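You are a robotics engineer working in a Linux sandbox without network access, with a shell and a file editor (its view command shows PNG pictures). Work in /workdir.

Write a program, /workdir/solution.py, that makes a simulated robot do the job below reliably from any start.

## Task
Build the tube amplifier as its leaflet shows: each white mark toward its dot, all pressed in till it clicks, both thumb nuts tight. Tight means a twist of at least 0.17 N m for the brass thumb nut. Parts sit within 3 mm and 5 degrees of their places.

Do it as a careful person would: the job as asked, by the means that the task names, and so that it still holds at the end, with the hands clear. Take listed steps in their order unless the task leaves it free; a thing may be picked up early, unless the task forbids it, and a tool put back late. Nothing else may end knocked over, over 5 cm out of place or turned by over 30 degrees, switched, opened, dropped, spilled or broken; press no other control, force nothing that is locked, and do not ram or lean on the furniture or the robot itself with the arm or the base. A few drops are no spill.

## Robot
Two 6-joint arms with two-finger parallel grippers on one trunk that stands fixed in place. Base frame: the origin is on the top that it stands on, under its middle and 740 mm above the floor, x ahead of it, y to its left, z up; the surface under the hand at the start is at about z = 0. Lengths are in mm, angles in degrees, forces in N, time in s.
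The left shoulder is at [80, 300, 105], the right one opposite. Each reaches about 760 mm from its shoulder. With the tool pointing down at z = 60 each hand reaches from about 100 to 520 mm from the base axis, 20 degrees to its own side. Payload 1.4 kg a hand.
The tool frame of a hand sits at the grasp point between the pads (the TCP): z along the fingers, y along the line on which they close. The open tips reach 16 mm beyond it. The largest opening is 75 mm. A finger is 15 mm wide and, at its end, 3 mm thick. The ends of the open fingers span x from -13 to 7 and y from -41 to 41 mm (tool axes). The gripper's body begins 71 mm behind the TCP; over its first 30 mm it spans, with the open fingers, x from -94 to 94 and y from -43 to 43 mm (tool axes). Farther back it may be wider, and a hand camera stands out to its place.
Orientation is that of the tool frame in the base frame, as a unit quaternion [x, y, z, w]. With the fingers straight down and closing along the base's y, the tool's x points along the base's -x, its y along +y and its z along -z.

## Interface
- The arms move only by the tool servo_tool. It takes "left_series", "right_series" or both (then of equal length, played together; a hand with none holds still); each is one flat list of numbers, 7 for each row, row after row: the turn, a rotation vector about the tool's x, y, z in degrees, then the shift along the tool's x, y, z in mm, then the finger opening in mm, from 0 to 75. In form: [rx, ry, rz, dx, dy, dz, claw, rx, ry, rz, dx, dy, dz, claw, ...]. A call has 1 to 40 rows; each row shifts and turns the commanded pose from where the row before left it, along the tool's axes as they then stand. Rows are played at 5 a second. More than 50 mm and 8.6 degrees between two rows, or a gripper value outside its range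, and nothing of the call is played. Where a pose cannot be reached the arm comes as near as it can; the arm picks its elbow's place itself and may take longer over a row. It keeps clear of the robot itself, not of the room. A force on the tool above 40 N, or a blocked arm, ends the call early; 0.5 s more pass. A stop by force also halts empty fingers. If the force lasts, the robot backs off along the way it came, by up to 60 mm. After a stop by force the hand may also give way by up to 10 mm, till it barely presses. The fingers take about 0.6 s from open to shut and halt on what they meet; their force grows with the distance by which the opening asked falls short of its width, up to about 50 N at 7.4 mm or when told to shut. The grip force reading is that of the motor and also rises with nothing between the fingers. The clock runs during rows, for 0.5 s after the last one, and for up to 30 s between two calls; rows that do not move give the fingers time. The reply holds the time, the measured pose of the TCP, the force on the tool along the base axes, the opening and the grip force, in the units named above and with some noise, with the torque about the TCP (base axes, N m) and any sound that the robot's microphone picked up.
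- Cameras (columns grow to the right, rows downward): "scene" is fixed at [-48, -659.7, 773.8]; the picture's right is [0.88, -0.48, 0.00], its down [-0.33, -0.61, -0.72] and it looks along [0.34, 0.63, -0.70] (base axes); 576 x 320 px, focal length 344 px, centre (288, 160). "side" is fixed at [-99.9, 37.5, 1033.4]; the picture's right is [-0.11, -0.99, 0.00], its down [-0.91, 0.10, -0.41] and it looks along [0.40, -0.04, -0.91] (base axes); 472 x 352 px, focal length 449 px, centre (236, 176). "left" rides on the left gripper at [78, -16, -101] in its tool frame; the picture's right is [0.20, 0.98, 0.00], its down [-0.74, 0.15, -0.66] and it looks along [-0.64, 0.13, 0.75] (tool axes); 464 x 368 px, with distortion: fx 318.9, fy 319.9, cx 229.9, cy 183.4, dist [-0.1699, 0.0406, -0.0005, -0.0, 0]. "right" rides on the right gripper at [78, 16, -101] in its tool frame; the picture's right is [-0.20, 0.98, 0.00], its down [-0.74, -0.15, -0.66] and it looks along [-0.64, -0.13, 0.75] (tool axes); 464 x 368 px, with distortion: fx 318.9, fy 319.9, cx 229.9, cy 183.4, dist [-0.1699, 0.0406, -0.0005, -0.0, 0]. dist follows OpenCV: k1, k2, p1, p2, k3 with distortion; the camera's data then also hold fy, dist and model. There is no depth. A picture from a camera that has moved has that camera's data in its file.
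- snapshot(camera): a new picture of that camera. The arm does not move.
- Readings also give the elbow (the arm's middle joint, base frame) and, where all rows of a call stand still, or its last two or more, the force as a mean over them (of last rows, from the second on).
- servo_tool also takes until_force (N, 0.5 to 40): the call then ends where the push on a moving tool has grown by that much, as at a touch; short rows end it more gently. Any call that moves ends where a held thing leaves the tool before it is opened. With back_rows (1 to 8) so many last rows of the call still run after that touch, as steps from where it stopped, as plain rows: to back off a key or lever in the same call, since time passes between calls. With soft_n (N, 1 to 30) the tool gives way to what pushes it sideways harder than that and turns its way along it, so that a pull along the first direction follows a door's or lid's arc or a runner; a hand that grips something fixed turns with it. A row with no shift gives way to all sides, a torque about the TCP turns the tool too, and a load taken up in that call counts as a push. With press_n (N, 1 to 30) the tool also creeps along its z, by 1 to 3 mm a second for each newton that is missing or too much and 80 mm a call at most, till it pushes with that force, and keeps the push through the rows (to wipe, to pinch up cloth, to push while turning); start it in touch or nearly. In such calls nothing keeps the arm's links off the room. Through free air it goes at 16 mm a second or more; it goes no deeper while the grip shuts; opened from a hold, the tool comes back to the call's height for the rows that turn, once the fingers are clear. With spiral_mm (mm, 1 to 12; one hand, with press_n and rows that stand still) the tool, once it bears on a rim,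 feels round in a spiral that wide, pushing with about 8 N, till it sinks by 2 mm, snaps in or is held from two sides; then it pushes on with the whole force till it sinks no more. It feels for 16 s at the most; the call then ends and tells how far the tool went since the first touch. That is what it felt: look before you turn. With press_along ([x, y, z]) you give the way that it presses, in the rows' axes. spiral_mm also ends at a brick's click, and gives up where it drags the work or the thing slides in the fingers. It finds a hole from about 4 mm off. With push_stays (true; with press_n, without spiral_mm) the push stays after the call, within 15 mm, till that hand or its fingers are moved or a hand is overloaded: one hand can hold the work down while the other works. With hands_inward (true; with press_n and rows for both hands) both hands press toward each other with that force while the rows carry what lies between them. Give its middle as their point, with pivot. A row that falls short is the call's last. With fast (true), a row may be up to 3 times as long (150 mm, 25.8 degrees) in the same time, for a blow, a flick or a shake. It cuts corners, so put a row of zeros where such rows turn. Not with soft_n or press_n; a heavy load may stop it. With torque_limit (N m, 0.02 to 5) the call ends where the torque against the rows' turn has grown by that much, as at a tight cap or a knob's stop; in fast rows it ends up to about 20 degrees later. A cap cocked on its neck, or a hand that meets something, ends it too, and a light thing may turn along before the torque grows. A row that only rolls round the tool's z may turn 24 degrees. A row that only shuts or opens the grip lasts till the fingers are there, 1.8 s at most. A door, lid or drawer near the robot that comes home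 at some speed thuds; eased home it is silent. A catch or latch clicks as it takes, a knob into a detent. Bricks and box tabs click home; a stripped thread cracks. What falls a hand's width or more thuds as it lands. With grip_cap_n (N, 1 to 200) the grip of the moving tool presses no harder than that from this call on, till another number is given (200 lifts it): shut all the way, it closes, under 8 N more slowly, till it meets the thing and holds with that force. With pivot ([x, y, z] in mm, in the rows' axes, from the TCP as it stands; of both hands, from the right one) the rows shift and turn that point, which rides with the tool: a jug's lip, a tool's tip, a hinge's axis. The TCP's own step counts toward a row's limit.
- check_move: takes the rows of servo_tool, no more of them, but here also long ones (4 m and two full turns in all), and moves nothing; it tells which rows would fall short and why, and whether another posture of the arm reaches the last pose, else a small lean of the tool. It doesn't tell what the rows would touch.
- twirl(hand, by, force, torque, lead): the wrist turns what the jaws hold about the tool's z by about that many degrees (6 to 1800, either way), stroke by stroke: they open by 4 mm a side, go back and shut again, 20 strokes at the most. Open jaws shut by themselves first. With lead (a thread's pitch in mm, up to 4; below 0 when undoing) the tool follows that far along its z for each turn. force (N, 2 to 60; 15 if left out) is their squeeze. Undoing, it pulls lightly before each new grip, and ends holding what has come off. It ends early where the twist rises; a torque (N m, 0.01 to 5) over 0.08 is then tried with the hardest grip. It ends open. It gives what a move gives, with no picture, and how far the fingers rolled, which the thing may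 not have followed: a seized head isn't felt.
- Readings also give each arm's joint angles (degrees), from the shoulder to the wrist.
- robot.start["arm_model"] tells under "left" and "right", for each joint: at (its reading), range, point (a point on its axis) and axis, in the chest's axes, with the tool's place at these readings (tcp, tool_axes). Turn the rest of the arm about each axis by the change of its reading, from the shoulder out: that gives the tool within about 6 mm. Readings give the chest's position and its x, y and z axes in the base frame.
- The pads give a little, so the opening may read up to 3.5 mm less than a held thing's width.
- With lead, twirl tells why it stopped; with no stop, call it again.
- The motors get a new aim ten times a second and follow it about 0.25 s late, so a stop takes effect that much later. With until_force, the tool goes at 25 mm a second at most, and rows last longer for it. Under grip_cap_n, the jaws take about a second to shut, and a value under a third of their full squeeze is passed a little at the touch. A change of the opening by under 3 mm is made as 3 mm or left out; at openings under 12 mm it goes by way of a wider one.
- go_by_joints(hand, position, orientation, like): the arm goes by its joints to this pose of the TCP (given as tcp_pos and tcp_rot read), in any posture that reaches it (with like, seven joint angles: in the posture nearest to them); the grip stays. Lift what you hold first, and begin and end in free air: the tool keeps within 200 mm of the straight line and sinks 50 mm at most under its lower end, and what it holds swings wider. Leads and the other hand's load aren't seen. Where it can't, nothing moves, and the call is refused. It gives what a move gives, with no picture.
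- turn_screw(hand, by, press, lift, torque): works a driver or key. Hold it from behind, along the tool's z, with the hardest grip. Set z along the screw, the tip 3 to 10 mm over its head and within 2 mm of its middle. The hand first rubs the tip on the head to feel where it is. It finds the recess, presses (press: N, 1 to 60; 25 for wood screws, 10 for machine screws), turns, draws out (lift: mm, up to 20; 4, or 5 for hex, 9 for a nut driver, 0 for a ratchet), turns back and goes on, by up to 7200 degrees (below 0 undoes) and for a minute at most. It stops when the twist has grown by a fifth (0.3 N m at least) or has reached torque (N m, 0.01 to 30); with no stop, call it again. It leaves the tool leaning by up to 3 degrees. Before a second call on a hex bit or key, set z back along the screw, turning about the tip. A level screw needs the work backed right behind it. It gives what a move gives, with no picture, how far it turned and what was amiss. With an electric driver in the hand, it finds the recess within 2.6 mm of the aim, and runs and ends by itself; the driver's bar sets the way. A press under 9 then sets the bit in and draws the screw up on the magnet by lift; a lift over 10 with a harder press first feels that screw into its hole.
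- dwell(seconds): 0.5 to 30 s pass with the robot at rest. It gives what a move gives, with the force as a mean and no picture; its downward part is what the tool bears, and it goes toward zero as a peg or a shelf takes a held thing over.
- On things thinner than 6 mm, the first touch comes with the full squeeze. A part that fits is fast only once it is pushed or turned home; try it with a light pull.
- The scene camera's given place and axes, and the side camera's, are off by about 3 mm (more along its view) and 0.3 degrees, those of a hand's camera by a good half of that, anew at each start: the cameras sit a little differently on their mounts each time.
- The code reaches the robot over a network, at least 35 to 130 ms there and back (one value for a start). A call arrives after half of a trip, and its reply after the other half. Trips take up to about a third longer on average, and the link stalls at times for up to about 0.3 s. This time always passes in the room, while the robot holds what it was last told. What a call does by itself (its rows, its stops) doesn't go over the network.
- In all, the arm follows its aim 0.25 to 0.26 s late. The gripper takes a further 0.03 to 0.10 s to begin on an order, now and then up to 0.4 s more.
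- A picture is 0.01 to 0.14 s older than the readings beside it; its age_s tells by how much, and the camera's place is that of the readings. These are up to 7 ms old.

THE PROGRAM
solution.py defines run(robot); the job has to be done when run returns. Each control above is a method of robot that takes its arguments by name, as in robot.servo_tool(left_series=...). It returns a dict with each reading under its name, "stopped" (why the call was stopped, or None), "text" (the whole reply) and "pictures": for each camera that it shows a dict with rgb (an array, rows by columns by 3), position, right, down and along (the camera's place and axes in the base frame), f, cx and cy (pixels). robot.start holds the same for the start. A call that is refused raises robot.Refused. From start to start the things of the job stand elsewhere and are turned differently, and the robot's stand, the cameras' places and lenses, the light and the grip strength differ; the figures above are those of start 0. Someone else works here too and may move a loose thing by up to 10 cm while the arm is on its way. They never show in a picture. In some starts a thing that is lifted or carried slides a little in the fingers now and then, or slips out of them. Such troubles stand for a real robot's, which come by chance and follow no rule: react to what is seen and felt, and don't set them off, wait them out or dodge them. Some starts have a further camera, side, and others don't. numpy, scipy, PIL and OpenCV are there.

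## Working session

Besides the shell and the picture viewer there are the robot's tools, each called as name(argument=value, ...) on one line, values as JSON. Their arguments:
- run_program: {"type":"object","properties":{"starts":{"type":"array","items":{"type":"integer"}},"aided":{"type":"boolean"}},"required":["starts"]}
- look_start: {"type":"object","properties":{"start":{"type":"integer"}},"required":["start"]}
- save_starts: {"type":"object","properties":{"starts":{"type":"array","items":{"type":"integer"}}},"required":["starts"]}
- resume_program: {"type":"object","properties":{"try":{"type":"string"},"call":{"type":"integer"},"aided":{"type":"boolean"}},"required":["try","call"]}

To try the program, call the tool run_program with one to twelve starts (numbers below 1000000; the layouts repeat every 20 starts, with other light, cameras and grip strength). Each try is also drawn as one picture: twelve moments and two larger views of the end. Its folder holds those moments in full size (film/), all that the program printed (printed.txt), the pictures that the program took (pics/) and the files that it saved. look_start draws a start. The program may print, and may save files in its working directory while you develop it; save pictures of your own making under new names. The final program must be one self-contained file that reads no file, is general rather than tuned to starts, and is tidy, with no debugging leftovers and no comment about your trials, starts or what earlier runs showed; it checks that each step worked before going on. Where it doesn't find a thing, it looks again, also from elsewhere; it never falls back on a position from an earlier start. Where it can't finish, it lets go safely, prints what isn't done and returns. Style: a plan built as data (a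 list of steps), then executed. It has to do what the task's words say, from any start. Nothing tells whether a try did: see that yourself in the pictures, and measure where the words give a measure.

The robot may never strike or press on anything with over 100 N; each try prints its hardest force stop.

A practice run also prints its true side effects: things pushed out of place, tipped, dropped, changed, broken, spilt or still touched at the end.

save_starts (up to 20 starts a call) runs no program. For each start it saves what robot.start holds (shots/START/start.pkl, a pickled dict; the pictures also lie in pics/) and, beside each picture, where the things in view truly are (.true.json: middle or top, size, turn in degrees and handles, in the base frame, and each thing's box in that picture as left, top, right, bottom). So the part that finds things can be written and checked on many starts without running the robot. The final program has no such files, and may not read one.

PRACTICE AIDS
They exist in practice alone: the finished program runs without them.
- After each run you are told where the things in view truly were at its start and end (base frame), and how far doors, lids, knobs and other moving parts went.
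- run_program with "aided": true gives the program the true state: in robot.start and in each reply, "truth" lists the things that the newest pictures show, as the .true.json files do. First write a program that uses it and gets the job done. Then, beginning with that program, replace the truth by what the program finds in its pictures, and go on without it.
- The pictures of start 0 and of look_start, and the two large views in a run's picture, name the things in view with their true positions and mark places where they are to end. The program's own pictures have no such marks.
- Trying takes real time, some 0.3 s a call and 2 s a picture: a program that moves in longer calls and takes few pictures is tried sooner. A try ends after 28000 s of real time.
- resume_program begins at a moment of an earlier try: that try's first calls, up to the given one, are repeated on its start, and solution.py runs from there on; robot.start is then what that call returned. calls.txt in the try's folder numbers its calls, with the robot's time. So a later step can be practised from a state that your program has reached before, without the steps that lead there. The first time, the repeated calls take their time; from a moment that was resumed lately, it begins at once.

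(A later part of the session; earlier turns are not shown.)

```bash
cd /workdir; cat src/e_parts.py src/e_search.py
```

```text
# ---------------------------------------------------------------- the parts

@dataclass(frozen=True, eq=False)
class Kind:
    """A part's shape, from the middle of its body's bottom, turned as it sits on the chassis."""
    name: str
    radius: float
    height: float
    width: float                    # the grip's opening when it is held
    grip: float                     # the height at which it is held
    stands: tuple = (MAT_Z,)        # the heights at which it may be found
    spigot: float = 0.0             # how far it goes on below its body
    square: bool = False
    walls: tuple = ()               # radius, low, high
    rims: tuple = ()                # radius, height: edges that show on the near side
    rings: tuple = ()               # radius, height: edges that show all round
    stripe: tuple = ()              # the white mark on its wall: x, low, high
    pointer: tuple = ()             # the white mark on its top: from x, to x, half width
    paints: tuple = ()              # colour, radius, height

    @property
    def marked(self):
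        return bool(self.stripe or self.pointer)

    def body(self, eye, spacing=3.0):
        axis = np.zeros(2)
        shapes = [flanks(eye, axis, *wall, 1.3 * spacing) for wall in self.walls]
        shapes += [near_rim(eye, UP * z, radius, 75, spacing) for radius, z in self.rims]
        shapes += [arc(UP * z, radius, spacing=spacing) for radius, z in self.rings]
        if self.square:
            shapes.append(box_edges(eye, self.width / 2 - 0.3, self.height, 1.3 * spacing))
        return np.vstack(shapes)

    def outline(self, eye):
        shapes = [self.body(eye)]
        if self.stripe and eye[0] < 2 * self.stripe[0] - 0.4 * abs(eye[1]):
            x, low, high = self.stripe
            shapes += [stroke((x, y, low + 1.5), (x, y, high - 1.5)) for y in (-2.2, 2.2)]
            shapes += [stroke((x, -1, z), (x, 1, z), 1.0) for z in (low, high)]
        if self.pointer:
            (start, end, half), z = self.pointer, self.height + 0.3
            shapes += [stroke((start + 1, y, z), (end - 1, y, z), 2.0) for y in (-half, half)]
            shapes += [stroke((x, -0.5, z), (x, 0.5, z)) for x in (start, end)]
        return np.vstack(shapes)

    def hull(self):
        """Points on its surface."""
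        rings = [arc(UP * z, self.radius, spacing=8)[:, :3]
                 for z in np.linspace(0, self.height, int(self.height / 12) + 2)]
        return np.vstack(rings + [-UP * self.spigot])


def box_edges(eye, half, height, spacing, rounding=3.4):
    """The silhouette of a square box with rounded edges."""
    core = np.array([half, half, height / 2]) - rounding
    shapes = []
    for first, second, along in (np.roll(np.eye(3), shift, 0) for shift in range(3)):
        for one, other in itertools.product((first, -first), (second, -second)):
            middle = UP * height / 2 + (one + other) * core
            facing = (eye - middle) @ one - rounding, (eye - middle) @ other - rounding
            if facing[0] * facing[1] < 0:
                middle += rounding * (abs(facing[1]) * one + abs(facing[0]) * other) / np.hypot(*facing)
                shapes.append(stroke(middle - along * core, middle + along * core, spacing))
    return np.vstack(shapes)


IN_RACK = dict(stands=(RACK_Z,), spigot=13.5)
TRANSFORMER = Kind("transformer", 29.0, 57.7, 45.8, 36.0, **IN_RACK, square=True,
                   stripe=(-23.1, 4.5, 53.9), pointer=(-19.3, -3.9, 2.2),
                   paints=(("green", 21, 35), ("green", 12, 57)))
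CAPACITOR = Kind("capacitor", 17.5, 61.2, 33.8, 38.0, **IN_RACK, walls=((17.4, 4, 55),),
                 rims=((17.1, 0.5),), rings=((13.3, 61.2),), stripe=(-17.5, 1.0, 58.8),
                 paints=(("blue", 17, 20), ("blue", 17, 45), ("grey", 8, 61)))
POWER_TUBE = Kind("power tube", 16.3, 80.0, 28.8, 52.0, **IN_RACK,
                  walls=((16.0, 3, 17), (14.85, 30, 62)),
                  rims=((16.0, 0.5), (12.3, 30), (12.3, 65.4), (10.9, 78)),
                  stripe=(-16.7, 2.5, 23.0), paints=(("red", 16, 8), ("red", 16, 17)))
RECTIFIER = Kind("rectifier tube", 16.3, 92.0, 28.8, 54.0, **IN_RACK,
                 walls=((16.0, 3, 17), (14.85, 30, 73)),
                 rims=((16.0, 0.5), (12.3, 28.8), (12.3, 76), (10.9, 88.7)),
                 stripe=(-16.7, 2.5, 23.0), paints=(("dark", 16, 8), ("dark", 16, 17)))
SMALL_TUBE = Kind("small tube", 10.5, 56.0, 19.3, 35.0, walls=((10.5, 20, 44),),
                  rims=((8.76, 43.75), (7.7, 52.5)), rings=((7.7, 52.5),),
                  paints=(("slate", 3, 33),))
SHIELD = Kind("shield", 13.9, 54.1, 26.9, 33.0, walls=((13.8, 4, 48),), rims=((13.8, 0),),
              rings=((12.2, 54.1), (6.7, 54.1)), paints=(("grey", 9.5, 54), ("dark", 2, 54)))
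KNOB = Kind("knob", 15.2, 21.4, 25.1, 16.0, walls=((12.8, 8, 18),), rims=((15.2, 0),),
            rings=((12.7, 21.4),), pointer=(0.5, 14.1, 1.4), paints=(("black", 13, 10),))
NUT = Kind("thumb nut", 12.7, 15.4, 24.0, 13.5, rims=((12.35, 5.5),),
           rings=((12.35, 15.2), (3.0, 15.4)), paints=(("brass", 8, 15.4),))
# How many the kit has of each, the most distinct first.
KIT = {TRANSFORMER: 2, CAPACITOR: 2, POWER_TUBE: 2, RECTIFIER: 1, NUT: 2, KNOB: 2, SHIELD: 3,
       SMALL_TUBE: 3}
KINDS = tuple(KIT)


@dataclass(eq=False)
class Part:
    kind: Kind
    pose: np.ndarray
    merit: float = 0.0
    turned: bool = False            # whether its mark has been seen
    fitted: bool = False

    @property
    def place(self):
        return self.pose[:3, 3]

    @property
    def pillar(self):
        return (*self.place[:2], self.kind.radius, self.place[2], self.place[2] + self.kind.height)


# ---------------------------------------------------------------- finding parts in a picture

# Colours as ranges of hue, saturation and value.
PAINTS = {"green": ((70, 175), (0.17, 1), (0, 1)), "blue": ((200, 255), (0.33, 1), (0, 1)),
          "red": ((-18, 18), (0.6, 1), (0, 1)), "brass": ((28, 60), (0.55, 1), (0, 1)),
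          "black": ((-60, 300), (0, 1), (0, 0.18)), "dark": ((-60, 300), (0, 1), (0, 0.28)),
          "grey": ((-60, 300), (0, 0.36), (0, 1)), "slate": ((-60, 300), (0, 0.4), (0, 0.4))}


def paint_map(view, paint):
    hsv = cv2.cvtColor(view.image / 255, cv2.COLOR_RGB2HSV)
    hsv[..., 0] = (hsv[..., 0] + 60) % 360 - 60
    low, high = np.array(PAINTS[paint]).T
    return ((hsv >= low) & (hsv <= high)).all(2)


def edge_maps(view):
    """For eight directions, how clearly an edge runs that way near each pixel."""
    dx, dy = (cv2.Sobel(view.image, -1, *order) / 8 for order in ((1, 0), (0, 1)))
    level, maps = 1.5 + 0.03 * view.image.mean(2), []
    for angle in np.radians(np.arange(8) * 22.5):
        across = np.linalg.norm(dy * np.cos(angle) - dx * np.sin(angle), axis=2)
        along = np.linalg.norm(dx * np.cos(angle) + dy * np.sin(angle), axis=2)
        clear = np.clip((across - 1.2 * along) / level - 0.3, 0, 1)
        maps.append(cv2.dilate(clear.astype(np.float32), np.ones((3, 3), np.uint8)))
    return np.stack(maps, -1)


def facing(view, places, points):
    """Points, given for an eye toward -x, turned toward the camera at each of the places."""
    away = (places - view.eye)[:, :2] @ [1, 1j]
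    flat = (away / np.abs(away))[:, None] * (points[:, :2] @ [1, 1j])
    return places[:, None] + np.stack([flat.real, flat.imag, 0 * flat.real + points[:, 2]], -1)


def painted(view, kind, places):
    """At which of the places the kind's colours show."""
    fits = np.ones(len(places), bool)
    for paint, radius, height in kind.paints if len(places) else ():
        pixels = view.pixels(facing(view, places, arc(UP * height, radius, 180, 60, radius / 3)[:, :3]))
        seen = view.shows(pixels)
        fits &= (lookup(view.kept(paint_map, paint), pixels) & seen).sum(1) > 0.45 * seen.sum(1)
    return fits


def matches(view, points, onward, pillars=()):
    """How well each row of outline points, which runs toward onward, lies on edges."""
    pixels = view.pixels(points)
    ways = np.rint(np.angle((view.pixels(onward) - pixels) @ [1, 1j]) * 8 / np.pi).astype(int) % 8
    seen = view.shows(pixels) & ~hidden(view.eye, points, pillars)
    match = np.take_along_axis(lookup(view.kept(edge_maps), pixels), ways[..., None], -1)[..., 0]
    return (match * seen).sum(1) / (seen.sum(1) + 0.3 * (~seen).sum(1))


def likely_poses(view, kind, centre, reach, pillars, count):
    """The upright poses near a centre at which the kind's body best matches the picture."""
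    found = []
    for height in kind.stands:
        places = grid(*[(middle - reach, middle + reach) for middle in centre[:2]], (height, height),
                      spacing=2.5)
        places = places[view.shows(view.pixels(places + UP * kind.height / 2))]
        places = places[~hidden(view.eye, places + UP * 0.7 * kind.height, pillars)]
        places = places[painted(view, kind, places)]
        for yaw in range(0, 90 if kind.square else 1, 9) if len(places) else ():
            spin = turn(UP * yaw)
            shape = kind.body(spin.T @ [-180, 0, 200], 5.0)
            points = facing(view, places, shape[:, :3] @ spin.T)
            scores = matches(view, points, facing(view, places, (shape[:, :3] + shape[:, 3:] / 2) @ spin.T),
                             pillars)
            found += [(scores[i], places[i], bearing(places[i] - view.eye) + yaw)
                      for i in np.argsort(-scores)[:300] if scores[i] > 0.4]
    poses = []
    for _, place, yaw in sorted(found, key=lambda entry: -entry[0]):
        if len(poses) < count and all(np.linalg.norm(place - pose[:3, 3]) > 7 for pose in poses):
            poses.append(upright(place, yaw))
    return poses


def turn_to_mark(view, kind, pose, pillars=()):
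    """The pose turned so that the white mark lies where the picture shows one; or None."""
    lines = []
    if kind.stripe:
        x, low, high = kind.stripe
        lines.append(np.linspace((x, 0, low + 3), (x, 0, high - 3), 8))
    if kind.pointer:
        start, end, _ = kind.pointer
        lines.append(np.linspace((start + 3, 0, kind.height), (end - 2, 0, kind.height), 5))
    best, found = 0.25, None
    for yaw in range(0, 360, 90 if kind.square else 3):
        turned = pose @ upright((0, 0, 0), yaw)
        front = carry(inverse(turned), view.eye)
        contrasts = []
        for line in lines:
            if line[0, 2] < kind.height and front[0] > 2 * line[0, 0] - 0.3 * abs(front[1]):
                continue
            points = carry(turned, [line + (0, aside, 0) for aside in (0, -4.5, 4.5)])
            pixels = view.pixels(points)
            white = view.colours(pixels).min(2) + 12
            seen = (view.shows(pixels) & ~hidden(view.eye, points, pillars)).all(0)
            if seen.sum() >= 3:
                contrasts.append(np.percentile((1 - white[1:].max(0) / white[0])[seen], 30))
        if contrasts and max(contrasts) > best:
            best, found = max(contrasts), turned
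    return found


def fit_part(view, kind, pose, spread, pillars=(), start=None):
    """The part near this pose, as the picture has it: first its body, then its mark."""
    fit = fit_outline(view, pose if start is None else start, kind.body, spread, (5, 4, 3, 2), pillars,
                      prior=pose)
    turned = turn_to_mark(view, kind, fit.pose, pillars) if kind.marked else None
    if turned is not None:
        prior = pose @ upright((0, 0, 0), yaw_of(inverse(pose) @ turned))
        fit = fit_outline(view, turned, kind.outline, spread, (3, 2), pillars, prior=prior)
    whole = len(kind.body(carry(inverse(fit.pose), view.eye)))
    merit = fit.support * min(1.0, fit.count / (0.6 * whole)) - 0.1 * (kind.marked and turned is None)
    return Part(kind, fit.pose, merit, turned is not None)


def search(view, kind, centre, reach, pillars=(), count=6):
    """The parts of a kind that show near a centre, the surest first."""
    parts = [fit_part(view, kind, pose, [4, 4, 1.5, 0.3, 0.3, 6], pillars)
             for pose in likely_poses(view, kind, centre, reach, pillars, count)]
    return apart(part for part in parts if part.merit > 0.55 and painted(view, kind, part.place[None])[0])


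def apart(parts):
    """The surest of the parts, so that no two stand in one place."""
    kept = []
    for part in sorted(parts, key=lambda part: -part.merit):
        if all(np.linalg.norm((part.place - other.place)[:2]) > 0.7 * (part.kind.radius + other.kind.radius)
               for other in kept):
            kept.append(part)
    return kept
```

```bash
cd /workdir; cat src/f_space.py src/g_bench.py
```

```text
# ---------------------------------------------------------------- room to move

def grid(*spans, spacing=10.0):
    """The points of a box that is given by its spans."""
    ticks = [np.linspace(low, high, int(np.ceil((high - low) / spacing)) + 1) for low, high in spans]
    return np.stack(np.meshgrid(*ticks), -1).reshape(-1, len(spans))


@functools.lru_cache(maxsize=64)
def hand_points(arm, opening):
    """Points on the outside of a hand, in its tool frame."""
    points = [grid((-94, 7), (-50, 50), (-63, -63)), grid((-94, 7), (-43, 43), (-100, -100), spacing=20),
              grid((7, 64), (-25, 25), (-85, -85)), arm.lens[:3, 3] + grid(*[(-16, 16)] * 3)]
    for z in np.linspace(16, -62, 12):
        back = np.interp(z, [-62, 16], [-90, -3])
        thickness = np.interp(z, [-62, -40, -20, 0, 16], [35, 20, 12, 6, 3])
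        points += [grid((back, 7), (y, y), (z, z), spacing=8)
                   for side in (-1, 1) for y in side * (opening / 2 + np.array([0, thickness]))]
    return np.vstack(points)


def block(pose, top, radius=0.0, half=(0.0, 0.0)):
    """An upright obstacle: a rectangle, grown by a radius, from the floor to its top."""
    return (*pose[:2, 3], *pose[:2, 0], *half, radius, top)


def clearance(points, blocks):
    """How near the points come to the blocks; below zero within one."""
    x, y, cosine, sine, half_x, half_y, radius, top = np.array(blocks).T[:, :, None]
    x, y = points[:, 0] - x, points[:, 1] - y
    aside = np.hypot(np.maximum(np.abs(x * cosine + y * sine) - half_x, 0),
                     np.maximum(np.abs(y * cosine - x * sine) - half_y, 0)) - radius
    above = points[:, 2] - top
    outside = np.hypot(np.maximum(aside, 0), np.maximum(above, 0))
    return float(np.where(outside > 0, outside, np.minimum(np.maximum(aside, above), above / 4)).min())


def within_reach(arm, place, yaw, lean):
    """The pose with the least lean, from this one on, that the arm reaches well."""
    poses = (tool_pose(place, yaw, more) for more in np.arange(lean, 50, 3))
    return next((pose for pose in poses if arm.chain.reaches(pose, 5.0)), None)


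def stations(arm, start, goal):
    """Poses by way of which a hand may get from start to goal."""
    found = []
    for pose, back, rise in itertools.product((start, goal), (0, 50, 110), (0, 35, 70, 110, 150)):
        place = pose[:3, 3] + UP * rise - turn(UP * yaw_of(pose))[:, 0] * back
        if (back or rise) and place[2] < 275:
            found.append(within_reach(arm, place, yaw_of(pose), lean_of(pose)))
    for y, z in itertools.product(np.arange(-100, 301, 100) * arm.side, (170, 240)):
        place = np.array([250.0, y, z])
        found.append(within_reach(arm, place, bearing(place - arm.base) / 2, 12))
    return [pose for pose in found if pose is not None]


def route(arm, goal, points, blocks):
    """The poses of a short way to the goal on which the points keep clear of the blocks."""
    start = arm.pose
    least = min(4.0, *(clearance(carry(pose, points), blocks) - 1.5 for pose in (start, goal)))
    nodes = [start, goal] + stations(arm, start, goal)
    places = np.array([carry(node, [(0, 0, 0), (80, 0, -100)]).ravel() for node in nodes])
    costs = np.linalg.norm(places[:, None] - places, axis=2) + 15.0

    def hazard(first, second):
        total = 0.0
        for pose in between(first, second, 12.0, 5.0)[::-1]:
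            room = clearance(carry(pose, points), blocks)
            far = np.linalg.norm(gap(start, pose)) > 25
            if room < least or far and not arm.chain.reaches(pose, 1.5):
                return np.inf
            total += 0.5 * max(0.0, 25.0 - room) ** 2
        return total

    checked = set()
    while True:
        lengths, previous = dijkstra(costs, indices=0, return_predecessors=True)
        if not np.isfinite(lengths[1]):
            raise Trouble("the %s hand finds no free way" % arm.name)
        way = [1]
        while way[0]:
            way.insert(0, previous[way[0]])
        legs = [leg for leg in zip(way, way[1:]) if leg not in checked]
        if not legs:
            return [nodes[index] for index in way[1:]]
        for first, second in legs:
            costs[first, second] += hazard(nodes[first], nodes[second])
        checked.update(legs)


# ---------------------------------------------------------------- what is on the bench

# Places in the chassis' frame (y to the arm's own side), yaws and leans of calibrating looks.
CALIBRATING_LOOKS = [((-95, 20, 110), 0, 10), ((-55, 10, 105), -50, 14), ((-30, 20, 110), 20, 20),
                     ((-115, 100, 90), -30, 4), ((-125, 200, 130), -45, 10),
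                     ((-60, 245, 110), -65, 18)]
# Places in the chassis' frame at which the arms look for parts.
SURVEY_SPOTS = [(-30, 340), (-50, 260), (-140, 220), (-150, 40)]


class Bench:
    """The arms, and what is known of the chassis and the parts."""

    def __init__(self, robot):
        self.link = Link(robot)
        self.arms = {hand: Arm(self.link, hand) for hand in HANDS}
        self.chassis, self.parts = None, []
        self.floor = 125.0

    def on_chassis(self, x, y, z=0.0):
        return self.chassis @ upright((x, y, z))

    def blocks(self, *ignored):
        """All that the hands have to keep clear of."""
        spot = self.on_chassis
        blocks = [block(np.eye(4), self.floor, half=(2000, 2000)),
                  block(spot(-2, 0), DECK_Z + 4, half=(97, 173)),
                  block(spot(400, 0), 500, half=(210, 2000))]
        for places, radius, top in ((SOCKETS, SOCKET_R, SOCKET_Z), (COLLARS, COLLAR_R, COLLAR_Z),
                                    (SHAFTS, SHAFT_R, SHAFT_Z), (POSTS, POST_R, POST_Z),
                                    (POSTS, STUD_R, STUD_Z)):
            blocks += [block(spot(*place), DECK_Z + top, radius) for place in places]
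        held = [arm.part for arm in self.arms.values()]
        for part in self.parts:
            if part not in ignored and part not in held:
                blocks.append(block(part.pose, part.pillar[4], part.kind.radius))
        return blocks

    def pillars(self, *ignored):
        """All that may hide something."""
        held = [arm.part for arm in self.arms.values()]
        posts = [(*self.on_chassis(*post)[:2, 3], POST_R - 1, DECK_Z, DECK_Z + POST_Z) for post in POSTS]
        box = [(*self.on_chassis(x, y)[:2, 3], radius, 0, DECK_Z - 2) for x, y, radius in
               [(0, y, 92) for y in (-78, -26, 26, 78)] + [(x, y, 30) for x in (-64, 60) for y in (-140, 140)]]
        return posts + box + [part.pillar for part in self.parts if part not in ignored and part not in held]

    def travel(self, arm, goal, *ignored):
        """Takes a hand, with what it holds, to a pose by a free way."""
        points = hand_points(arm, max(arm.opening, arm.claw))
        if arm.part:
            points = np.vstack([points, carry(arm.hold, arm.part.kind.hull())])
        arm.move(*route(arm, goal, points, self.blocks(*ignored)), rest=1)

    def park(self, arm):
        self.travel(arm, within_reach(arm, (260, arm.base[1], 205), 0, 12))

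    def outlook(self, arm, point, heading, distance):
        """A free pose from which the camera sees a point, from about this heading and distance."""
        blocks, points, choices = self.blocks(), hand_points(arm, arm.OPEN), []
        for aside, lean, further, lower in itertools.product(
                range(-90, 91, 15), range(0, 33, 8), (-30, 0, 30, 60, 100), (-8, 0, 7)):
            sight = turn([0, lower - 25, 0]) @ [0, 0.08 * arm.side, 1] * (distance + further)
            pose = tool_pose((0, 0, 0), heading + aside, lean)
            pose = shifted(pose, point - carry(pose, arm.lens[:3, 3] + sight))
            cost = abs(aside) + abs(further) / 2 + lean / 2 + 3 * abs(lower)
            choices.append((cost, len(choices), pose))
        for _, _, pose in sorted(choices):
            if arm.chain.reaches(pose, 4.0) and clearance(carry(pose, points), blocks) > 18:
                return pose
        raise Trouble("the %s hand finds no place to look from" % arm.name)

    def first_sight(self, arm):
        """Looks round from high up till the chassis shows."""
        for y, yaw in ((50, -10), (150, -25), (-40, 0), (220, 0), (100, 15)):
            arm.move(within_reach(arm, (245, arm.side * y, 220), arm.side * yaw, 12), rest=1)
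            view = arm.look()
            fit = find_chassis(view)
            if fit:
                return view, inverse(view.pose) @ fit.pose
        raise Trouble("the chassis is not to be seen")

    def calibrate(self):
        """Finds the chassis, and learns from it how each arm's readings err."""
        for arm in self.arms.values():
            risen = within_reach(arm, arm.pose[:3, 3] + (-25, 0, 50), 0, 8)
            arm.move(risen, within_reach(arm, (260, arm.base[1], 215), 0, 12))
        sightings = []
        for arm in self.arms.values():
            sightings.append(self.first_sight(arm))
            for (x, y, z), yaw, lean in CALIBRATING_LOOKS:
                self.chassis = calibrate(self.arms, sightings)
                pose = within_reach(arm, self.on_chassis(x, arm.side * y, z)[:3, 3],
                                    yaw_of(self.chassis) + arm.side * yaw, lean)
                if pose is None:
                    continue
                self.travel(arm, pose)
                view = arm.look()
                fit = find_chassis(view) or track_chassis(view, self.chassis, 3.0)
                if fit:
                    sightings.append((view, inverse(view.pose) @ fit.pose))
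            self.park(arm)
        self.chassis = calibrate(self.arms, sightings)
        self.sightings = sightings

    def loose(self, kind):
        return [part for part in self.parts if part.kind is kind and not part.fitted]

    def lacking(self, kind):
        return KIT[kind] - sum(part.kind is kind for part in self.parts)

    def is_free(self, part):
        """Whether a part could stand here, given all else that is known."""
        probe = part.place[None] + UP * 12
        return clearance(probe, self.blocks(part)[1:]) > 0.6 * part.kind.radius

    def take_stock(self, views, kinds=KINDS):
        """Adds the parts that are still lacking, as far as these views show them."""
        for kind in filter(self.lacking, kinds):
            seen = []
            for view in views:
                centre = view.at_height(view.centre * [1, 0.65], RACK_Z)
                seen += filter(self.is_free, search(view, kind, centre, 240, self.pillars()))
            found = apart(seen)
            sums = [sum(other.merit - 0.45 for other in seen
                        if np.linalg.norm(other.place - part.place) < 7) for part in found]
            self.parts += [found[i] for i in np.argsort(sums)[::-1][:self.lacking(kind)] if sums[i] > 0.2]

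    def survey(self):
        """Looks over the mat for all parts."""
        views = []
        for arm in self.arms.values():
            for x, y in SURVEY_SPOTS:
                point = self.on_chassis(x, arm.side * y, -30)[:3, 3]
                self.travel(arm, self.outlook(arm, point, yaw_of(self.chassis), 250))
                views.append(arm.look())
            self.park(arm)
        self.take_stock(views)
        self.take_stock([view for view, _ in self.sightings])
        if not any(map(self.lacking, KINDS)):
            self.floor = MAT_Z
```

```bash
cd /workdir; cat src/h_hands.py dev/slots.py dev/y2.py dev/hooks.py dev/dv.py dev/sub.py
```

```text
# ---------------------------------------------------------------- taking and fitting parts

# The point between the pads through which a held part's axis runs.
PAD = np.array([1.0, 0.0, 8.0])


@dataclass(frozen=True)
class Slot:
    """Where a part belongs, in the chassis' frame."""
    kind: Kind
    place: tuple
    seat: float                     # the height of the part when it is home
    entry: float                    # how much higher it stands when it just meets the slot
    clicks: bool = True

    def __str__(self):
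        side = "left" if self.place[1] > 0 else "right" if self.place[1] < 0 else "middle"
        return "%s %s" % (side, self.kind.name)


def grasp_of(kind, yaw, lean):
    """A hand's pose in the frame of the part that it holds."""
    return tool_pose(UP * kind.grip, yaw, lean) @ frame(-PAD)


def squared_up(kind, hold):
    """A part's pose in the hand once the pads have centred it."""
    axis = hold[:3, 2] * [1, 0, 1]
    rotation = turn(np.degrees(np.cross(hold[:3, 2], axis / np.linalg.norm(axis)))) @ hold[:3, :3]
    if kind.square:
        rotation = rotation @ turn(UP * ((bearing(rotation[1]) + 45) % 90 - 45))
    middle = carry(hold, UP * kind.grip) * [1, 0, 1]
    return frame(middle - rotation[:, 2] * kind.grip, rotation)


def fit_held(view, kind, hold, pillars=()):
    """A held part as the picture has it, near the pose that it had in the hand."""
    pose, across = view.tool @ hold, view.tool[:3, 1]
    axes = np.array([np.cross(across, pose[:3, 2]), across, pose[:3, 2]])
    swing = np.radians(np.cross(np.eye(3), pose[:3, 2] * kind.grip)).T
    spread = np.array([1.2, 2.0, 1.2, 0.5, 1.2, 1.0 if kind.square else 3.0])
    whiten = np.block([[axes, axes @ swing], [np.zeros((3, 3)), axes]]) / spread[:, None]
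    return fit_part(view, kind, pose, whiten, pillars)


def slid_holds(view, kind, hold, count=5):
    """The likeliest poses in the hand of a part that has slid and swung between the pads."""
    shape = kind.body(carry(inverse(view.tool @ hold), view.eye), 4.0)
    slides = grid((-15, 15), (0, 0), (-15, 24), spacing=1.0)
    middle, found = frame(carry(hold, UP * kind.grip)), []
    for swing in range(-30, 31, 3):
        swung = nudged(middle, np.array([0, 0, 0, 0, swing, 0])) @ inverse(middle) @ hold
        points, onward = (carry(view.tool, carry(swung, shape[:, :3] + step * shape[:, 3:]) + slides[:, None])
                          for step in (0, 0.5))
        scores = matches(view, points, onward) - 0.002 * (np.linalg.norm(slides, axis=1) + abs(swing))
        found.append((scores.max(), shifted(swung, slides[scores.argmax()])))
    return [hold for _, hold in sorted(found, key=lambda entry: -entry[0])[:count]]


class Hands(Bench):
    """Takes parts and fits them."""

    def ease(self, arm, kind, pose, rise, blocks):
        """How awkward it is to hold a part from this pose, and to come and go from above."""
        if not (arm.chain.reaches(shifted(pose, UP * rise), 2.5) and arm.chain.reaches(pose, 4.0)):
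            return np.inf
        points = carry(pose, hand_points(arm, kind.width + 16))
        room = clearance(points, blocks[1:])
        return np.inf if room < 3 else 0.25 * max(0.0, 12.0 - room) ** 2

    def strain(self, arm, pose, point):
        """How far the wrist is wound by pressing down at a point."""
        joints = arm.chain.joints_for(pose)
        wound = arm.chain.wound(joints, point - pose[:3, 3], -35.0 * UP)
        return np.linalg.norm(wound[3:]) if arm.chain.margin(joints + wound) > 1 else np.inf

    def choose_grasp(self, arm, part, home, rise):
        """The cost, the grasp and the part's pose at home for the easiest way to bring it there."""
        kind, blocks = part.kind, self.blocks(part, *self.beneath(home))
        start = upright(part.place, yaw_of(part.pose if kind.marked else self.chassis))
        yaws = (-90, 0, 90) if kind.square else range(-90, 91, 10)
        best = (np.inf, None, None)
        for lean in range(6, 43, 4):
            takes, gives = [], []
            for yaw in yaws:
                grasp, aside = grasp_of(kind, yaw, lean), (yaw / 40) ** 2 + bool(kind.stripe) * (yaw / 30) ** 4
                takes.append(self.ease(arm, kind, start @ grasp, 35, blocks) + aside / 2)
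                gives.append(self.ease(arm, kind, home @ grasp, rise, blocks) + aside / 2)
                if np.isfinite(gives[-1]):
                    gives[-1] += self.strain(arm, home @ grasp, home[:3, 3])
            for (i, take), (j, give) in itertools.product(enumerate(takes), enumerate(gives)):
                if (i == j or not kind.marked) and take + give < best[0]:
                    best = (take + give, inverse(part.pose) @ start @ grasp_of(kind, yaws[i], lean),
                            home @ upright((0, 0, 0), yaws[j] - yaws[i]) @ inverse(start) @ upright(part.place, yaw_of(part.pose)))
        return best

    def beneath(self, pose):
        return [part for part in self.parts if np.linalg.norm((part.place - pose[:3, 3])[:2]) < 5]

    def sight_part(self, arm, part, reach):
        """Brings a standing part's pose up to date, if it shows within reach of its place."""
        view, pillars = arm.look(), self.pillars(part)
        for seen in search(view, part.kind, part.place, reach, pillars, 4):
            seen.fitted = part.fitted
            if not seen.turned:
                seen.pose = seen.pose @ upright((0, 0, 0), yaw_of(part.pose) - yaw_of(seen.pose))
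            part.pose, part.turned, part.merit = seen.pose, seen.turned or part.turned, seen.merit
            return True
        return False

    def pick(self, arm, part, grasp):
        """Takes a standing part and lifts it clear."""
        kind = part.kind
        arm.claw = min(arm.OPEN, kind.width + 24)

        def over(rise, back=0.0):
            pose = upright(part.place, yaw_of(part.pose)) @ grasp @ frame((0, -arm.middle, 0))
            place = pose[:3, 3] + UP * rise - turn(UP * yaw_of(pose))[:, 0] * back
            return within_reach(arm, place, yaw_of(pose), lean_of(pose)) if back else frame(place, pose[:3, :3])

        planned = part.pose
        self.travel(arm, next(pose for pose in (over(kind.height - kind.grip + 25, back) for back in (30, 15, 0)) if pose is not None))
        for rise, reach in ((20, 15), (0, 6)):
            if not self.sight_part(arm, part, reach):
                raise Trouble("the %s is not where it was" % kind.name)
            say('  seen', round(part.merit, 2), gap(planned, part.pose))
            arm.move(over(rise), step=10, rest=1)
        arm.settle(over(0), 1.2, 3)
        arm.fingers(0, 4)
        if abs(arm.opening - kind.width) > 3:
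            raise Trouble("the fingers missed the %s" % kind.name)
        arm.part, arm.hold = part, squared_up(kind, inverse(arm.pose) @ part.pose)
        arm.taken, arm.merit = shifted(arm.hold, [0, arm.middle, 0]), 1.0
        arm.nudge(UP * (kind.spigot + 22), step=6)
        self.sight_held(arm, arm.look())
        arm.middle += 0.6 * (carry(arm.hold, UP * kind.grip)[1] - arm.middle)

    def sight_held(self, arm, view):
        """Brings the pose of the part in the hand up to date."""
        kind = arm.part.kind
        if abs(arm.opening - kind.width) > 3:
            raise Trouble("the %s is lost" % kind.name)
        seen = fit_held(view, kind, arm.taken)
        if seen.merit < 0.8 * arm.merit:
            for hold in slid_holds(view, kind, arm.taken):
                other = fit_held(view, kind, hold)
                if other.merit > seen.merit + 0.08:
                    seen, arm.taken = other, inverse(view.tool) @ other.pose
                    say('  SLID')
        say('  held', view.n, round(seen.merit, 2), gap(arm.taken, inverse(view.tool) @ seen.pose))
        if seen.merit > 0.5:
            arm.hold = inverse(view.tool) @ seen.pose

    def sight_chassis(self, view):
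        """How the chassis appears displaced in this view."""
        covered = [socket for socket in SOCKETS if self.beneath(self.on_chassis(*socket))]
        held = [Part(arm.part.kind, view.tool @ arm.hold).pillar for arm in self.arms.values() if arm.part]
        fit = track_chassis(view, self.chassis, 1.0, self.pillars() + held, covered)
        say('  chassis', view.n, fit and (fit.count, round(fit.support, 2), gap(self.chassis, fit.pose)))
        return fit.pose @ inverse(self.chassis) if fit else np.eye(4)

    def insert(self, arm, slot, home):
        """Steers the held part into its slot, till it rests there. Tells where its home truly is."""
        beneath = self.beneath(home)

        def hand_at(rise, offset=(0, 0)):
            return shifted(seen @ home, np.r_[offset, rise]) @ inverse(arm.hold)

        seen = np.eye(4)
        approach = hand_at(slot.entry + 22)
        if not arm.chain.reaches(approach):
            approach = hand_at(slot.entry + 10)
        self.travel(arm, approach)
        for offset in [(0, 0), (0, 0), (1.5, 0), (-1.5, 0), (0, 1.5), (0, -1.5), (3, 0), (-3, 0)]:
            for rise in (6, 3):
                view = arm.look()
                self.sight_held(arm, view)
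                seen = self.sight_chassis(view)
                arm.settle(hand_at(slot.entry + rise, offset), 2.0 if rise > 3 else 0.7)
            say('  hover', gap(arm.pose, hand_at(slot.entry + 3, offset)))
            arm.look()
            arm.nudge(-UP * 12, step=2.5)
            rise = (arm.pose @ arm.hold)[2, 3] - (seen @ home)[2, 3]
            say('  down', round(rise - slot.entry, 1), gap(arm.pose, hand_at(rise)))
            if rise > slot.entry - 4:
                arm.nudge(-UP * 5, step=2.5)
                rise = (arm.pose @ arm.hold)[2, 3] - (seen @ home)[2, 3]
                say('  down', round(rise - slot.entry, 1), gap(arm.pose, hand_at(rise)))
            if rise < slot.entry - 4:
                arm.nudge(-UP * rise, step=4)
                return seen @ home
            arm.look()
            arm.move(hand_at(slot.entry + 6), step=5)
        raise Trouble("the %s does not go in" % slot)

    def press(self, arm, home, forces):
        """Presses straight down, harder and harder till there is a click."""
        rest, lever, last = arm.aim, home[:3, 3] - arm.pose[:3, 3], 0
        self.link.sounds.clear()
        for force in forces:
            arm.play([arm.chain.loaded(rest, lever, -UP * part) for part in np.arange(last + 2, force + 1, 2)], 1)
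            last, miss = force, gap(home, arm.pose @ arm.hold)
            say('  press', force, miss, arm.read('contact_force'), self.link.sounds)
            if self.link.heard("snap") or miss[2] < -8:
                break
        arm.play([arm.chain.loaded(rest, lever, -UP * part) for part in np.linspace(last, 0, 5)[1:]])
        return self.link.heard("snap")

    def let_go(self, arm, pose):
        """Leaves the held part at a pose and draws back."""
        part = arm.part
        arm.fingers(part.kind.width + 14, 3)
        part.pose, arm.part, arm.hold = pose, None, None
        rise = part.kind.height - part.kind.grip + 20
        up = within_reach(arm, arm.pose[:3, 3] + UP * rise, yaw_of(arm.pose), lean_of(arm.pose))
        arm.move(up, step=8, rest=1)

    def fit(self, slot):
        home = self.on_chassis(*slot.place, slot.seat)
        part = min(self.loose(slot.kind), key=lambda part: np.linalg.norm(part.place - home[:3, 3]))
        arm = self.arms["left" if carry(inverse(self.chassis), part.place)[1] > 0 else "right"]
        for other in self.arms.values():
            if other is not arm and abs(other.pose[1, 3] - other.base[1]) > 40:
                self.park(other)
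        cost, grasp, goal = self.choose_grasp(arm, part, home, slot.entry + 12)
        if not np.isfinite(cost):
            raise Trouble("there is no way to hold the %s" % slot)
        say(slot, arm.name, round(cost, 1), 'yaw', round(yaw_of(part.pose @ grasp)), round(yaw_of(goal @ grasp)), 'lean', round(lean_of(grasp)))
        self.pick(arm, part, grasp)
        save_state(self, 'picked')
        seat = self.insert(arm, slot, goal)
        arm.look()
        clicked = self.press(arm, seat, (12, 18, 24, 30, 36) if slot.clicks else (12, 20))
        arm.look()
        self.let_go(arm, goal)
        part.fitted = True
        arm.look()


SLOTS = ([Slot(TRANSFORMER, SOCKETS[i], SOCKET_Z, 13.5) for i in (0, 3)] + [Slot(CAPACITOR, SOCKETS[i], SOCKET_Z, 13.5) for i in (2, 1)]
  + [Slot(POWER_TUBE, SOCKETS[4], SOCKET_Z, 13.5), Slot(RECTIFIER, SOCKETS[5], SOCKET_Z, 13.5), Slot(POWER_TUBE, SOCKETS[6], SOCKET_Z, 13.5)]
  + [Slot(SMALL_TUBE, COLLARS[i], 0, COLLAR_Z) for i in (2, 0, 1)] + [Slot(SHIELD, COLLARS[i], 6, 50, False) for i in (0, 1, 2)]
  + [Slot(KNOB, SHAFTS[i], 3, 12.3) for i in (1, 0)])
def run(robot):
    b = Hands(robot); first = 0
    if robot.start['t'] > 0:
        run_, call, first = map(int, open('/workdir/dev/resume.txt').read().split()); load_state(b, run_, call)
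    else:
        b.calibrate(); say(b.chassis[:3, 3], yaw_of(b.chassis), *[a.chain.errors for a in b.arms.values()])
        b.survey(); say(len(b.parts), 'parts')
    for i, slot in list(enumerate(SLOTS))[first:]:
        save_state(b, i); b.fit(slot)
    for a in b.arms.values(): b.park(a)
    save_state(b, 15)


# ---- development only
import pickle as _pickle, sys as _sys, time as _time, os as _os
np.set_printoptions(suppress=True, linewidth=220, precision=1)
_LOG = []; _JOINTS = []
_OUT = [None]; _R = [None]
def say(*a):
    if _OUT[0] is None: _OUT[0] = open('out.txt', 'w')
    print('[%d]' % _R[0].n, *a, file=_OUT[0], flush=True)
class _Robot:
    def __init__(s, r): s.r = r; s.start = r.start; s.Refused = r.Refused; s.n = 0; s.truth = r.start.get('truth'); s.calls = open('io.txt', 'w')
    def __getattr__(s, name):
        f = getattr(s.r, name)
        def call(**k):
            try: r = f(**k)
            except s.Refused as e: print('REFUSED', name, e, file=s.calls, flush=True); raise
            s.n += 1
            if r.get('truth'): s.truth = r['truth']
            hs = [h for h in HANDS if h + '_series' in k or k.get('hand') == h]
            extra = [l for l in r['text'].split('\n') if not l.startswith(('left_', 'right_', 'chest', 't:', 'taken', 'left joints', 'right joints'))]
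            for h in hs if name != 'check_move' else []:
                print(s.n, r['t'], name[:5], h, len(k.get(h + '_series', [])) // 7, {a: (np.round(np.array(b, float), 2).tolist()) for a, b in k.items() if 'series' not in a and a != 'hand'}, r[h + '_tcp_pos'], 'F', r[h + '_contact_force'], 'M', r[h + '_wrist_torque'], 'g', r[h + '_opening'], r[h + '_finger_force'], *extra, file=s.calls, flush=True)
            if not hs or name == 'check_move': print(s.n, name, k.get('camera', ''), *extra, file=s.calls, flush=True)
            return r
        return call
_look = Arm.look
def _look2(s):
    v = _look(s); v.n = _R[0].n
    b = _B[0]
    _LOG.append(dict(n=v.n, hand=v.hand, joints=v.joints, opening=v.opening, reading=v.reading, mount=v.mount, pose=v.pose.copy(), rgb=cv2.imencode('.png', v.rgb)[1], truth=_R[0].truth, notes=dict(chassis=b and b.chassis, hold=s.hold, held=s.part and s.part.kind.name, parts=b and [(p.kind.name, p.pose.copy(), p.fitted) for p in b.parts], where=_sys._getframe(1).f_code.co_name + '<' + _sys._getframe(2).f_code.co_name)))
    v.log = _LOG[-1]['notes']
    return v
Arm.look = _look2
_play = Link.play
def _play2(s, aims, rest=0, **o):
    try: _play(s, aims, rest, **o)
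    finally:
        for a, poses in aims.items():
            _JOINTS.append((_R[0].n, a.name, [p.copy() for p in poses], a.aim.copy(), a.joints, a.reading, a.part and a.part.kind.name, _sys._getframe(3).f_code.co_name))
Link.play = _play2
_B = [None]; _init = Bench.__init__
def _init2(s, r): _B[0] = s; _init(s, r)
Bench.__init__ = _init2
def _state(b):
    ix = lambda p: p and b.parts.index(p)
    return dict(bench={k: v for k, v in vars(b).items() if k not in ('link', 'arms', 'parts', 'sightings')}, parts=[dict(vars(p), kind=p.kind.name) for p in b.parts],
                arms={h: dict(aim=a.aim, claw=a.claw, lens=a.lens, hold=a.hold, more=dict(taken=a.taken, middle=a.middle), part=ix(a.part), errors=a.chain.errors) for h, a in b.arms.items()})
def save_state(b, tag=''):
    _os.makedirs('state', exist_ok=True); _pickle.dump(_state(b), open('state/%d.pkl' % _R[0].n, 'wb')); say('== state', tag)
def load_state(b, run, call):
    import glob
    S = _pickle.load(open(glob.glob('/workdir/runs/%03d_*/state/%d.pkl' % (run, call))[0], 'rb')); _R[0].n = call
    K = {k.name: k for k in globals().values() if isinstance(k, Kind)}
    vars(b).update(S['bench']); b.parts = [Part(**{k: v for k, v in dict(p, kind=K[p['kind']]).items() if k in Part.__dataclass_fields__}) for p in S['parts']]
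    for h, a in b.arms.items():
        d = S['arms'][h]; vars(a).update(d.get('more', {})); a.aim, a.claw, a.lens, a.hold, a.chain.errors = d['aim'], d['claw'], d['lens'], d['hold'], d['errors']; a.part = None if d['part'] is None else b.parts[d['part']]
_run = run
def run(robot):
    t0 = _time.time(); r = _R[0] = _Robot(robot)
    if 'left' not in r.start.get('pictures', {}) or 'right' not in r.start['pictures']:
        r.start = dict(r.start, pictures=_pickle.load(open('/workdir/shots/8/start.pkl', 'rb'))['pictures'])
    try: _run(r)
    finally:
        _pickle.dump(_LOG, open('log.pkl', 'wb')); _pickle.dump(_JOINTS, open('joints.pkl', 'wb')); _pickle.dump(robot.start.get('truth'), open('truth0.pkl', 'wb')); say('real', round(_time.time() - t0), 'cpu', round(_time.process_time()))
import pickle, glob, sys, time
from lib import *
import lib; lib.say=lambda *a:None
np.set_printoptions(suppress=True,linewidth=220,precision=2)
PIC=dict(f=318.9,fy=319.9,cx=229.9,cy=183.4,dist=[-0.1699,0.0406,-0.0005,0,0],right=[1,0,0],down=[0,1,0],along=[0,0,1],position=[0,0,0])
def rundir(n): return sorted(glob.glob('/workdir/runs/%03d_start%s'%(n if isinstance(n,tuple) else (int(n),'*'))))[0]
def pk(n,f): return pickle.load(open(rundir(n)+'/'+f+'.pkl','rb'))
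def mkview(l):
    v=View(dict(PIC,rgb=l['rgb'] if l['rgb'].ndim==3 else cv2.imdecode(l['rgb'],1)))
    for k in('n','hand','joints','opening','reading','mount','pose','truth','notes'): setattr(v,k,l[k])
    return v
def load(n): return {l['n']:mkview(l) for l in pickle.load(open(rundir(n)+'/log.pkl','rb'))}
def big(v,s=2): return cv2.resize(np.ascontiguousarray(v.rgb[::-1,::-1,::-1]),None,fx=s,fy=s,interpolation=cv2.INTER_CUBIC)
def dots(im,px,col=(0,255,255),r=1):
    s=im.shape[1]/464
    for u in px: cv2.circle(im,(int(((463.5-u[0])*s-.5)*16),int(((367.5-u[1])*s-.5)*16)),int(16*r),col,-1,cv2.LINE_AA,4)
    return im
def label(im,t): cv2.putText(im,str(t),(3,14),0,.5,(0,255,255),1); return im
def sheet(ims,cols,out='/workdir/v/a.png'):
    H=max(i.shape[0] for i in ims); W=max(i.shape[1] for i in ims)
    ims=[cv2.copyMakeBorder(i,0,H-i.shape[0],0,W-i.shape[1],0) for i in ims]
    while len(ims)%cols: ims.append(ims[0]*0)
    cv2.imwrite(out,np.vstack([np.hstack(ims[r:r+cols]) for r in range(0,len(ims),cols)]))
class FakeRobot:
    Refused=KeyError
    def __init__(s,n=0): s.start=pickle.load(open(f'/workdir/shots/{n}/start.pkl','rb'))
def shape_fit(items, outline, p0, free=None, reaches=(4,3,2,1.5,1.5), pose_spread=None, prior=None, verbose=True):
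    """items: list of [view, pose, group]; outline(p, eye) -> Nx6 in thing frame; p0 dict. pose_spread: 6 sigmas per group (None = fixed)."""
    from scipy.optimize import least_squares
    p=dict(p0); free=list(free or p0); groups=sorted({it[2] for it in items}) if pose_spread is not None else []
    x=np.r_[[p[k] for k in free],np.zeros(6*len(groups))]; x0=x.copy()
    def unpack(x): return dict(p,**dict(zip(free,x))),{g:x[len(free)+6*i:len(free)+6*i+6] for i,g in enumerate(groups)}
    def shape(q,d,it):
        P=nudged(it[1],d[it[2]]) if groups else it[1]
        s=outline(q,carry(inverse(P),it[0].eye)); return carry(P,s[:,:3]),s[:,3:]@P[:3,:3].T
    for reach in reaches:
        q,d=unpack(x); obs=[]
        for it in items:
            v=it[0]; pts,tan=shape(q,d,it); seen=v.shows(v.pixels(pts))
            if len(it)>3: seen&=~hidden(v.eye,pts,it[3])
            f,nrm,st=v.edges(pts,tan,reach); obs.append((f,nrm,np.clip(st-.3,0,1)*seen,pts))
        def res(x,raw=False):
            q,d=unpack(x); out=[]
            for it,(f,nrm,w,p0_) in zip(items,obs):
                pts=shape(q,d,it)[0]
                if len(pts)!=len(f): pts=p0_
                m=((it[0].pixels(pts)-f)*nrm).sum(1); out.append(m if raw else m*np.sqrt(w))
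            if raw: return out
            pr=[(x[i]-x0[i])/(prior or {}).get(k,5) for i,k in enumerate(free)]
            return np.concatenate(out+[np.array(pr)*.3]+[d[g]/pose_spread*.3 for g in groups])
        r=least_squares(res,x,loss='cauchy',f_scale=.25*reach,diff_step=None,max_nfev=8); x=r.x
    q,d=unpack(x); raw=res(x,True); good=[(abs(m)<1)&(o[2]>.2) for m,o in zip(raw,obs)]
    cov=np.linalg.pinv(r.jac.T@r.jac)*.09
    if verbose: print({k:(round(float(q[k]),2),round(float(np.sqrt(cov[i,i])),2)) for i,k in enumerate(free)},'rms %.2f'%np.sqrt(np.mean(np.concatenate([m[g] for m,g in zip(raw,good)])**2)),'good %.2f'%(sum(g.sum() for g in good)/sum(len(g) for g in good)))
    return q,d,[shape(q,d,it)[0] for it in items],good
def crop(v,pts,good=None,size=300,pad=1.25,txt=None):
    px=v.pixels(pts); c=(px.min(0)+px.max(0))/2; h=max(12,(px.max(0)-px.min(0)).max()*pad/2); s=size/2/h
    M=np.array([[-s,0,size/2+s*c[0]],[0,-s,size/2+s*c[1]]]); im=cv2.warpAffine(np.ascontiguousarray(v.rgb[...,::-1]),M,(size,size),flags=cv2.INTER_CUBIC)
    for i,u in enumerate(px@M[:,:2].T+M[:,2]):
        if good is not False: cv2.circle(im,(int(u[0]*16),int(u[1]*16)),20,(0,255,0) if good is None or good[i] else (255,0,255),-1,cv2.LINE_AA,4)
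    return label(im,v.n if txt is None else txt)
def N(c,r,n,mid=0,half=180):
    t=np.radians(mid+half*(2*(np.arange(n)+.5)/n-1)); x,y=np.cos(t),np.sin(t); return np.c_[c[0]+r*x,c[1]+r*y,c[2]+0*t,-y,x,0*t]
def NR(e,c,r,n,half=80): return N(c,r,n,bearing(e[:2]-np.array(c[:2])),half)
def FR(e,c,r,n,half=80): return N(c,r,n,bearing(e[:2]-np.array(c[:2]))+180,half)
def L(a,b,n):
    a,b=np.array(a,float),np.array(b,float); return np.c_[a+(b-a)*((np.arange(n)+.5)/n)[:,None],np.tile((b-a)/np.linalg.norm(b-a),(n,1))]
def FL(e,c,r,lo,hi,n):
    c=np.array(c[:2],float); t=e[:2]-c; h=np.degrees(np.arccos(min(1,r/np.linalg.norm(t)))); S=[np.r_[c,0]+turn(UP*(bearing(t)+s*h))[:,0]*r for s in(-1,1)]
    return np.vstack([L(s+UP*lo,s+UP*hi,n) for s in S])
def chassis_views(run,ns=None,covered=()):
    V=load(run); C=pickle.load(open(rundir(run)+'/cal.pkl','rb'))[0]; out=[]
    for n,v in V.items():
        if ns and n not in ns: continue
        f=find_chassis(v) if n<28 else fit_outline(v,C,lambda e:chassis_outline(e,covered),[2,2,1.5,.4,.4,.5],(8,5,3,2),(),(DOTS,white_dots(v)))
        if f and f.count>50: out.append([v,f.pose,n])
    return out
NOM={TRANSFORMER:[(420,348,17),(420,-333,22)],CAPACITOR:[(420,273,3),(420,-408,8)],POWER_TUBE:[(420,198,-11),(420,-258,-6)],RECTIFIER:[(345,-258,27)],SMALL_TUBE:[(345,198,0),(345,273,0),(345,-333,0)],SHIELD:[(265,273,0),(265,198,0),(265,-333,0)],KNOB:[(265,348,-25),(265,-408,-20)],NUT:[(265,-258,0),(205,-258,0)]}
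def nominal(C): return [Part(k,C@upright([x-357,y+30,k.stands[0]-61],w)) for k,l in NOM.items() for x,y,w in l]
def survey(st,run=19):
    V=load((run,st)); B=Bench(FakeRobot(st)); C,E=pk((run,st),'cal2'); B.chassis=C
    for h,a in B.arms.items(): a.chain.errors=E[h]
    for v in V.values(): B.arms[v.hand].place(v)
    return B,V
KN={k.name:k for k in KINDS}
def held_view(v,size=420,pad=1.5,draw=True):
    k=KN[v.notes['held']]; f=fit_held(v,k,v.notes['hold']); return crop(v,carry(f.pose,k.outline(carry(inverse(f.pose),v.eye))[:,:3]),None if draw else False,size,pad)
def sub(f,a,b):
    f='/workdir/'+f; s=open(f).read(); assert s.count(a)>=1,(f,a); open(f,'w').write(s.replace(a,b))
def cut(f,a,b,new):
    f='/workdir/'+f; s=open(f).read(); i=s.index(a); j=s.index(b,i) if b else len(s); open(f,'w').write(s[:i]+new+s[j:])
```

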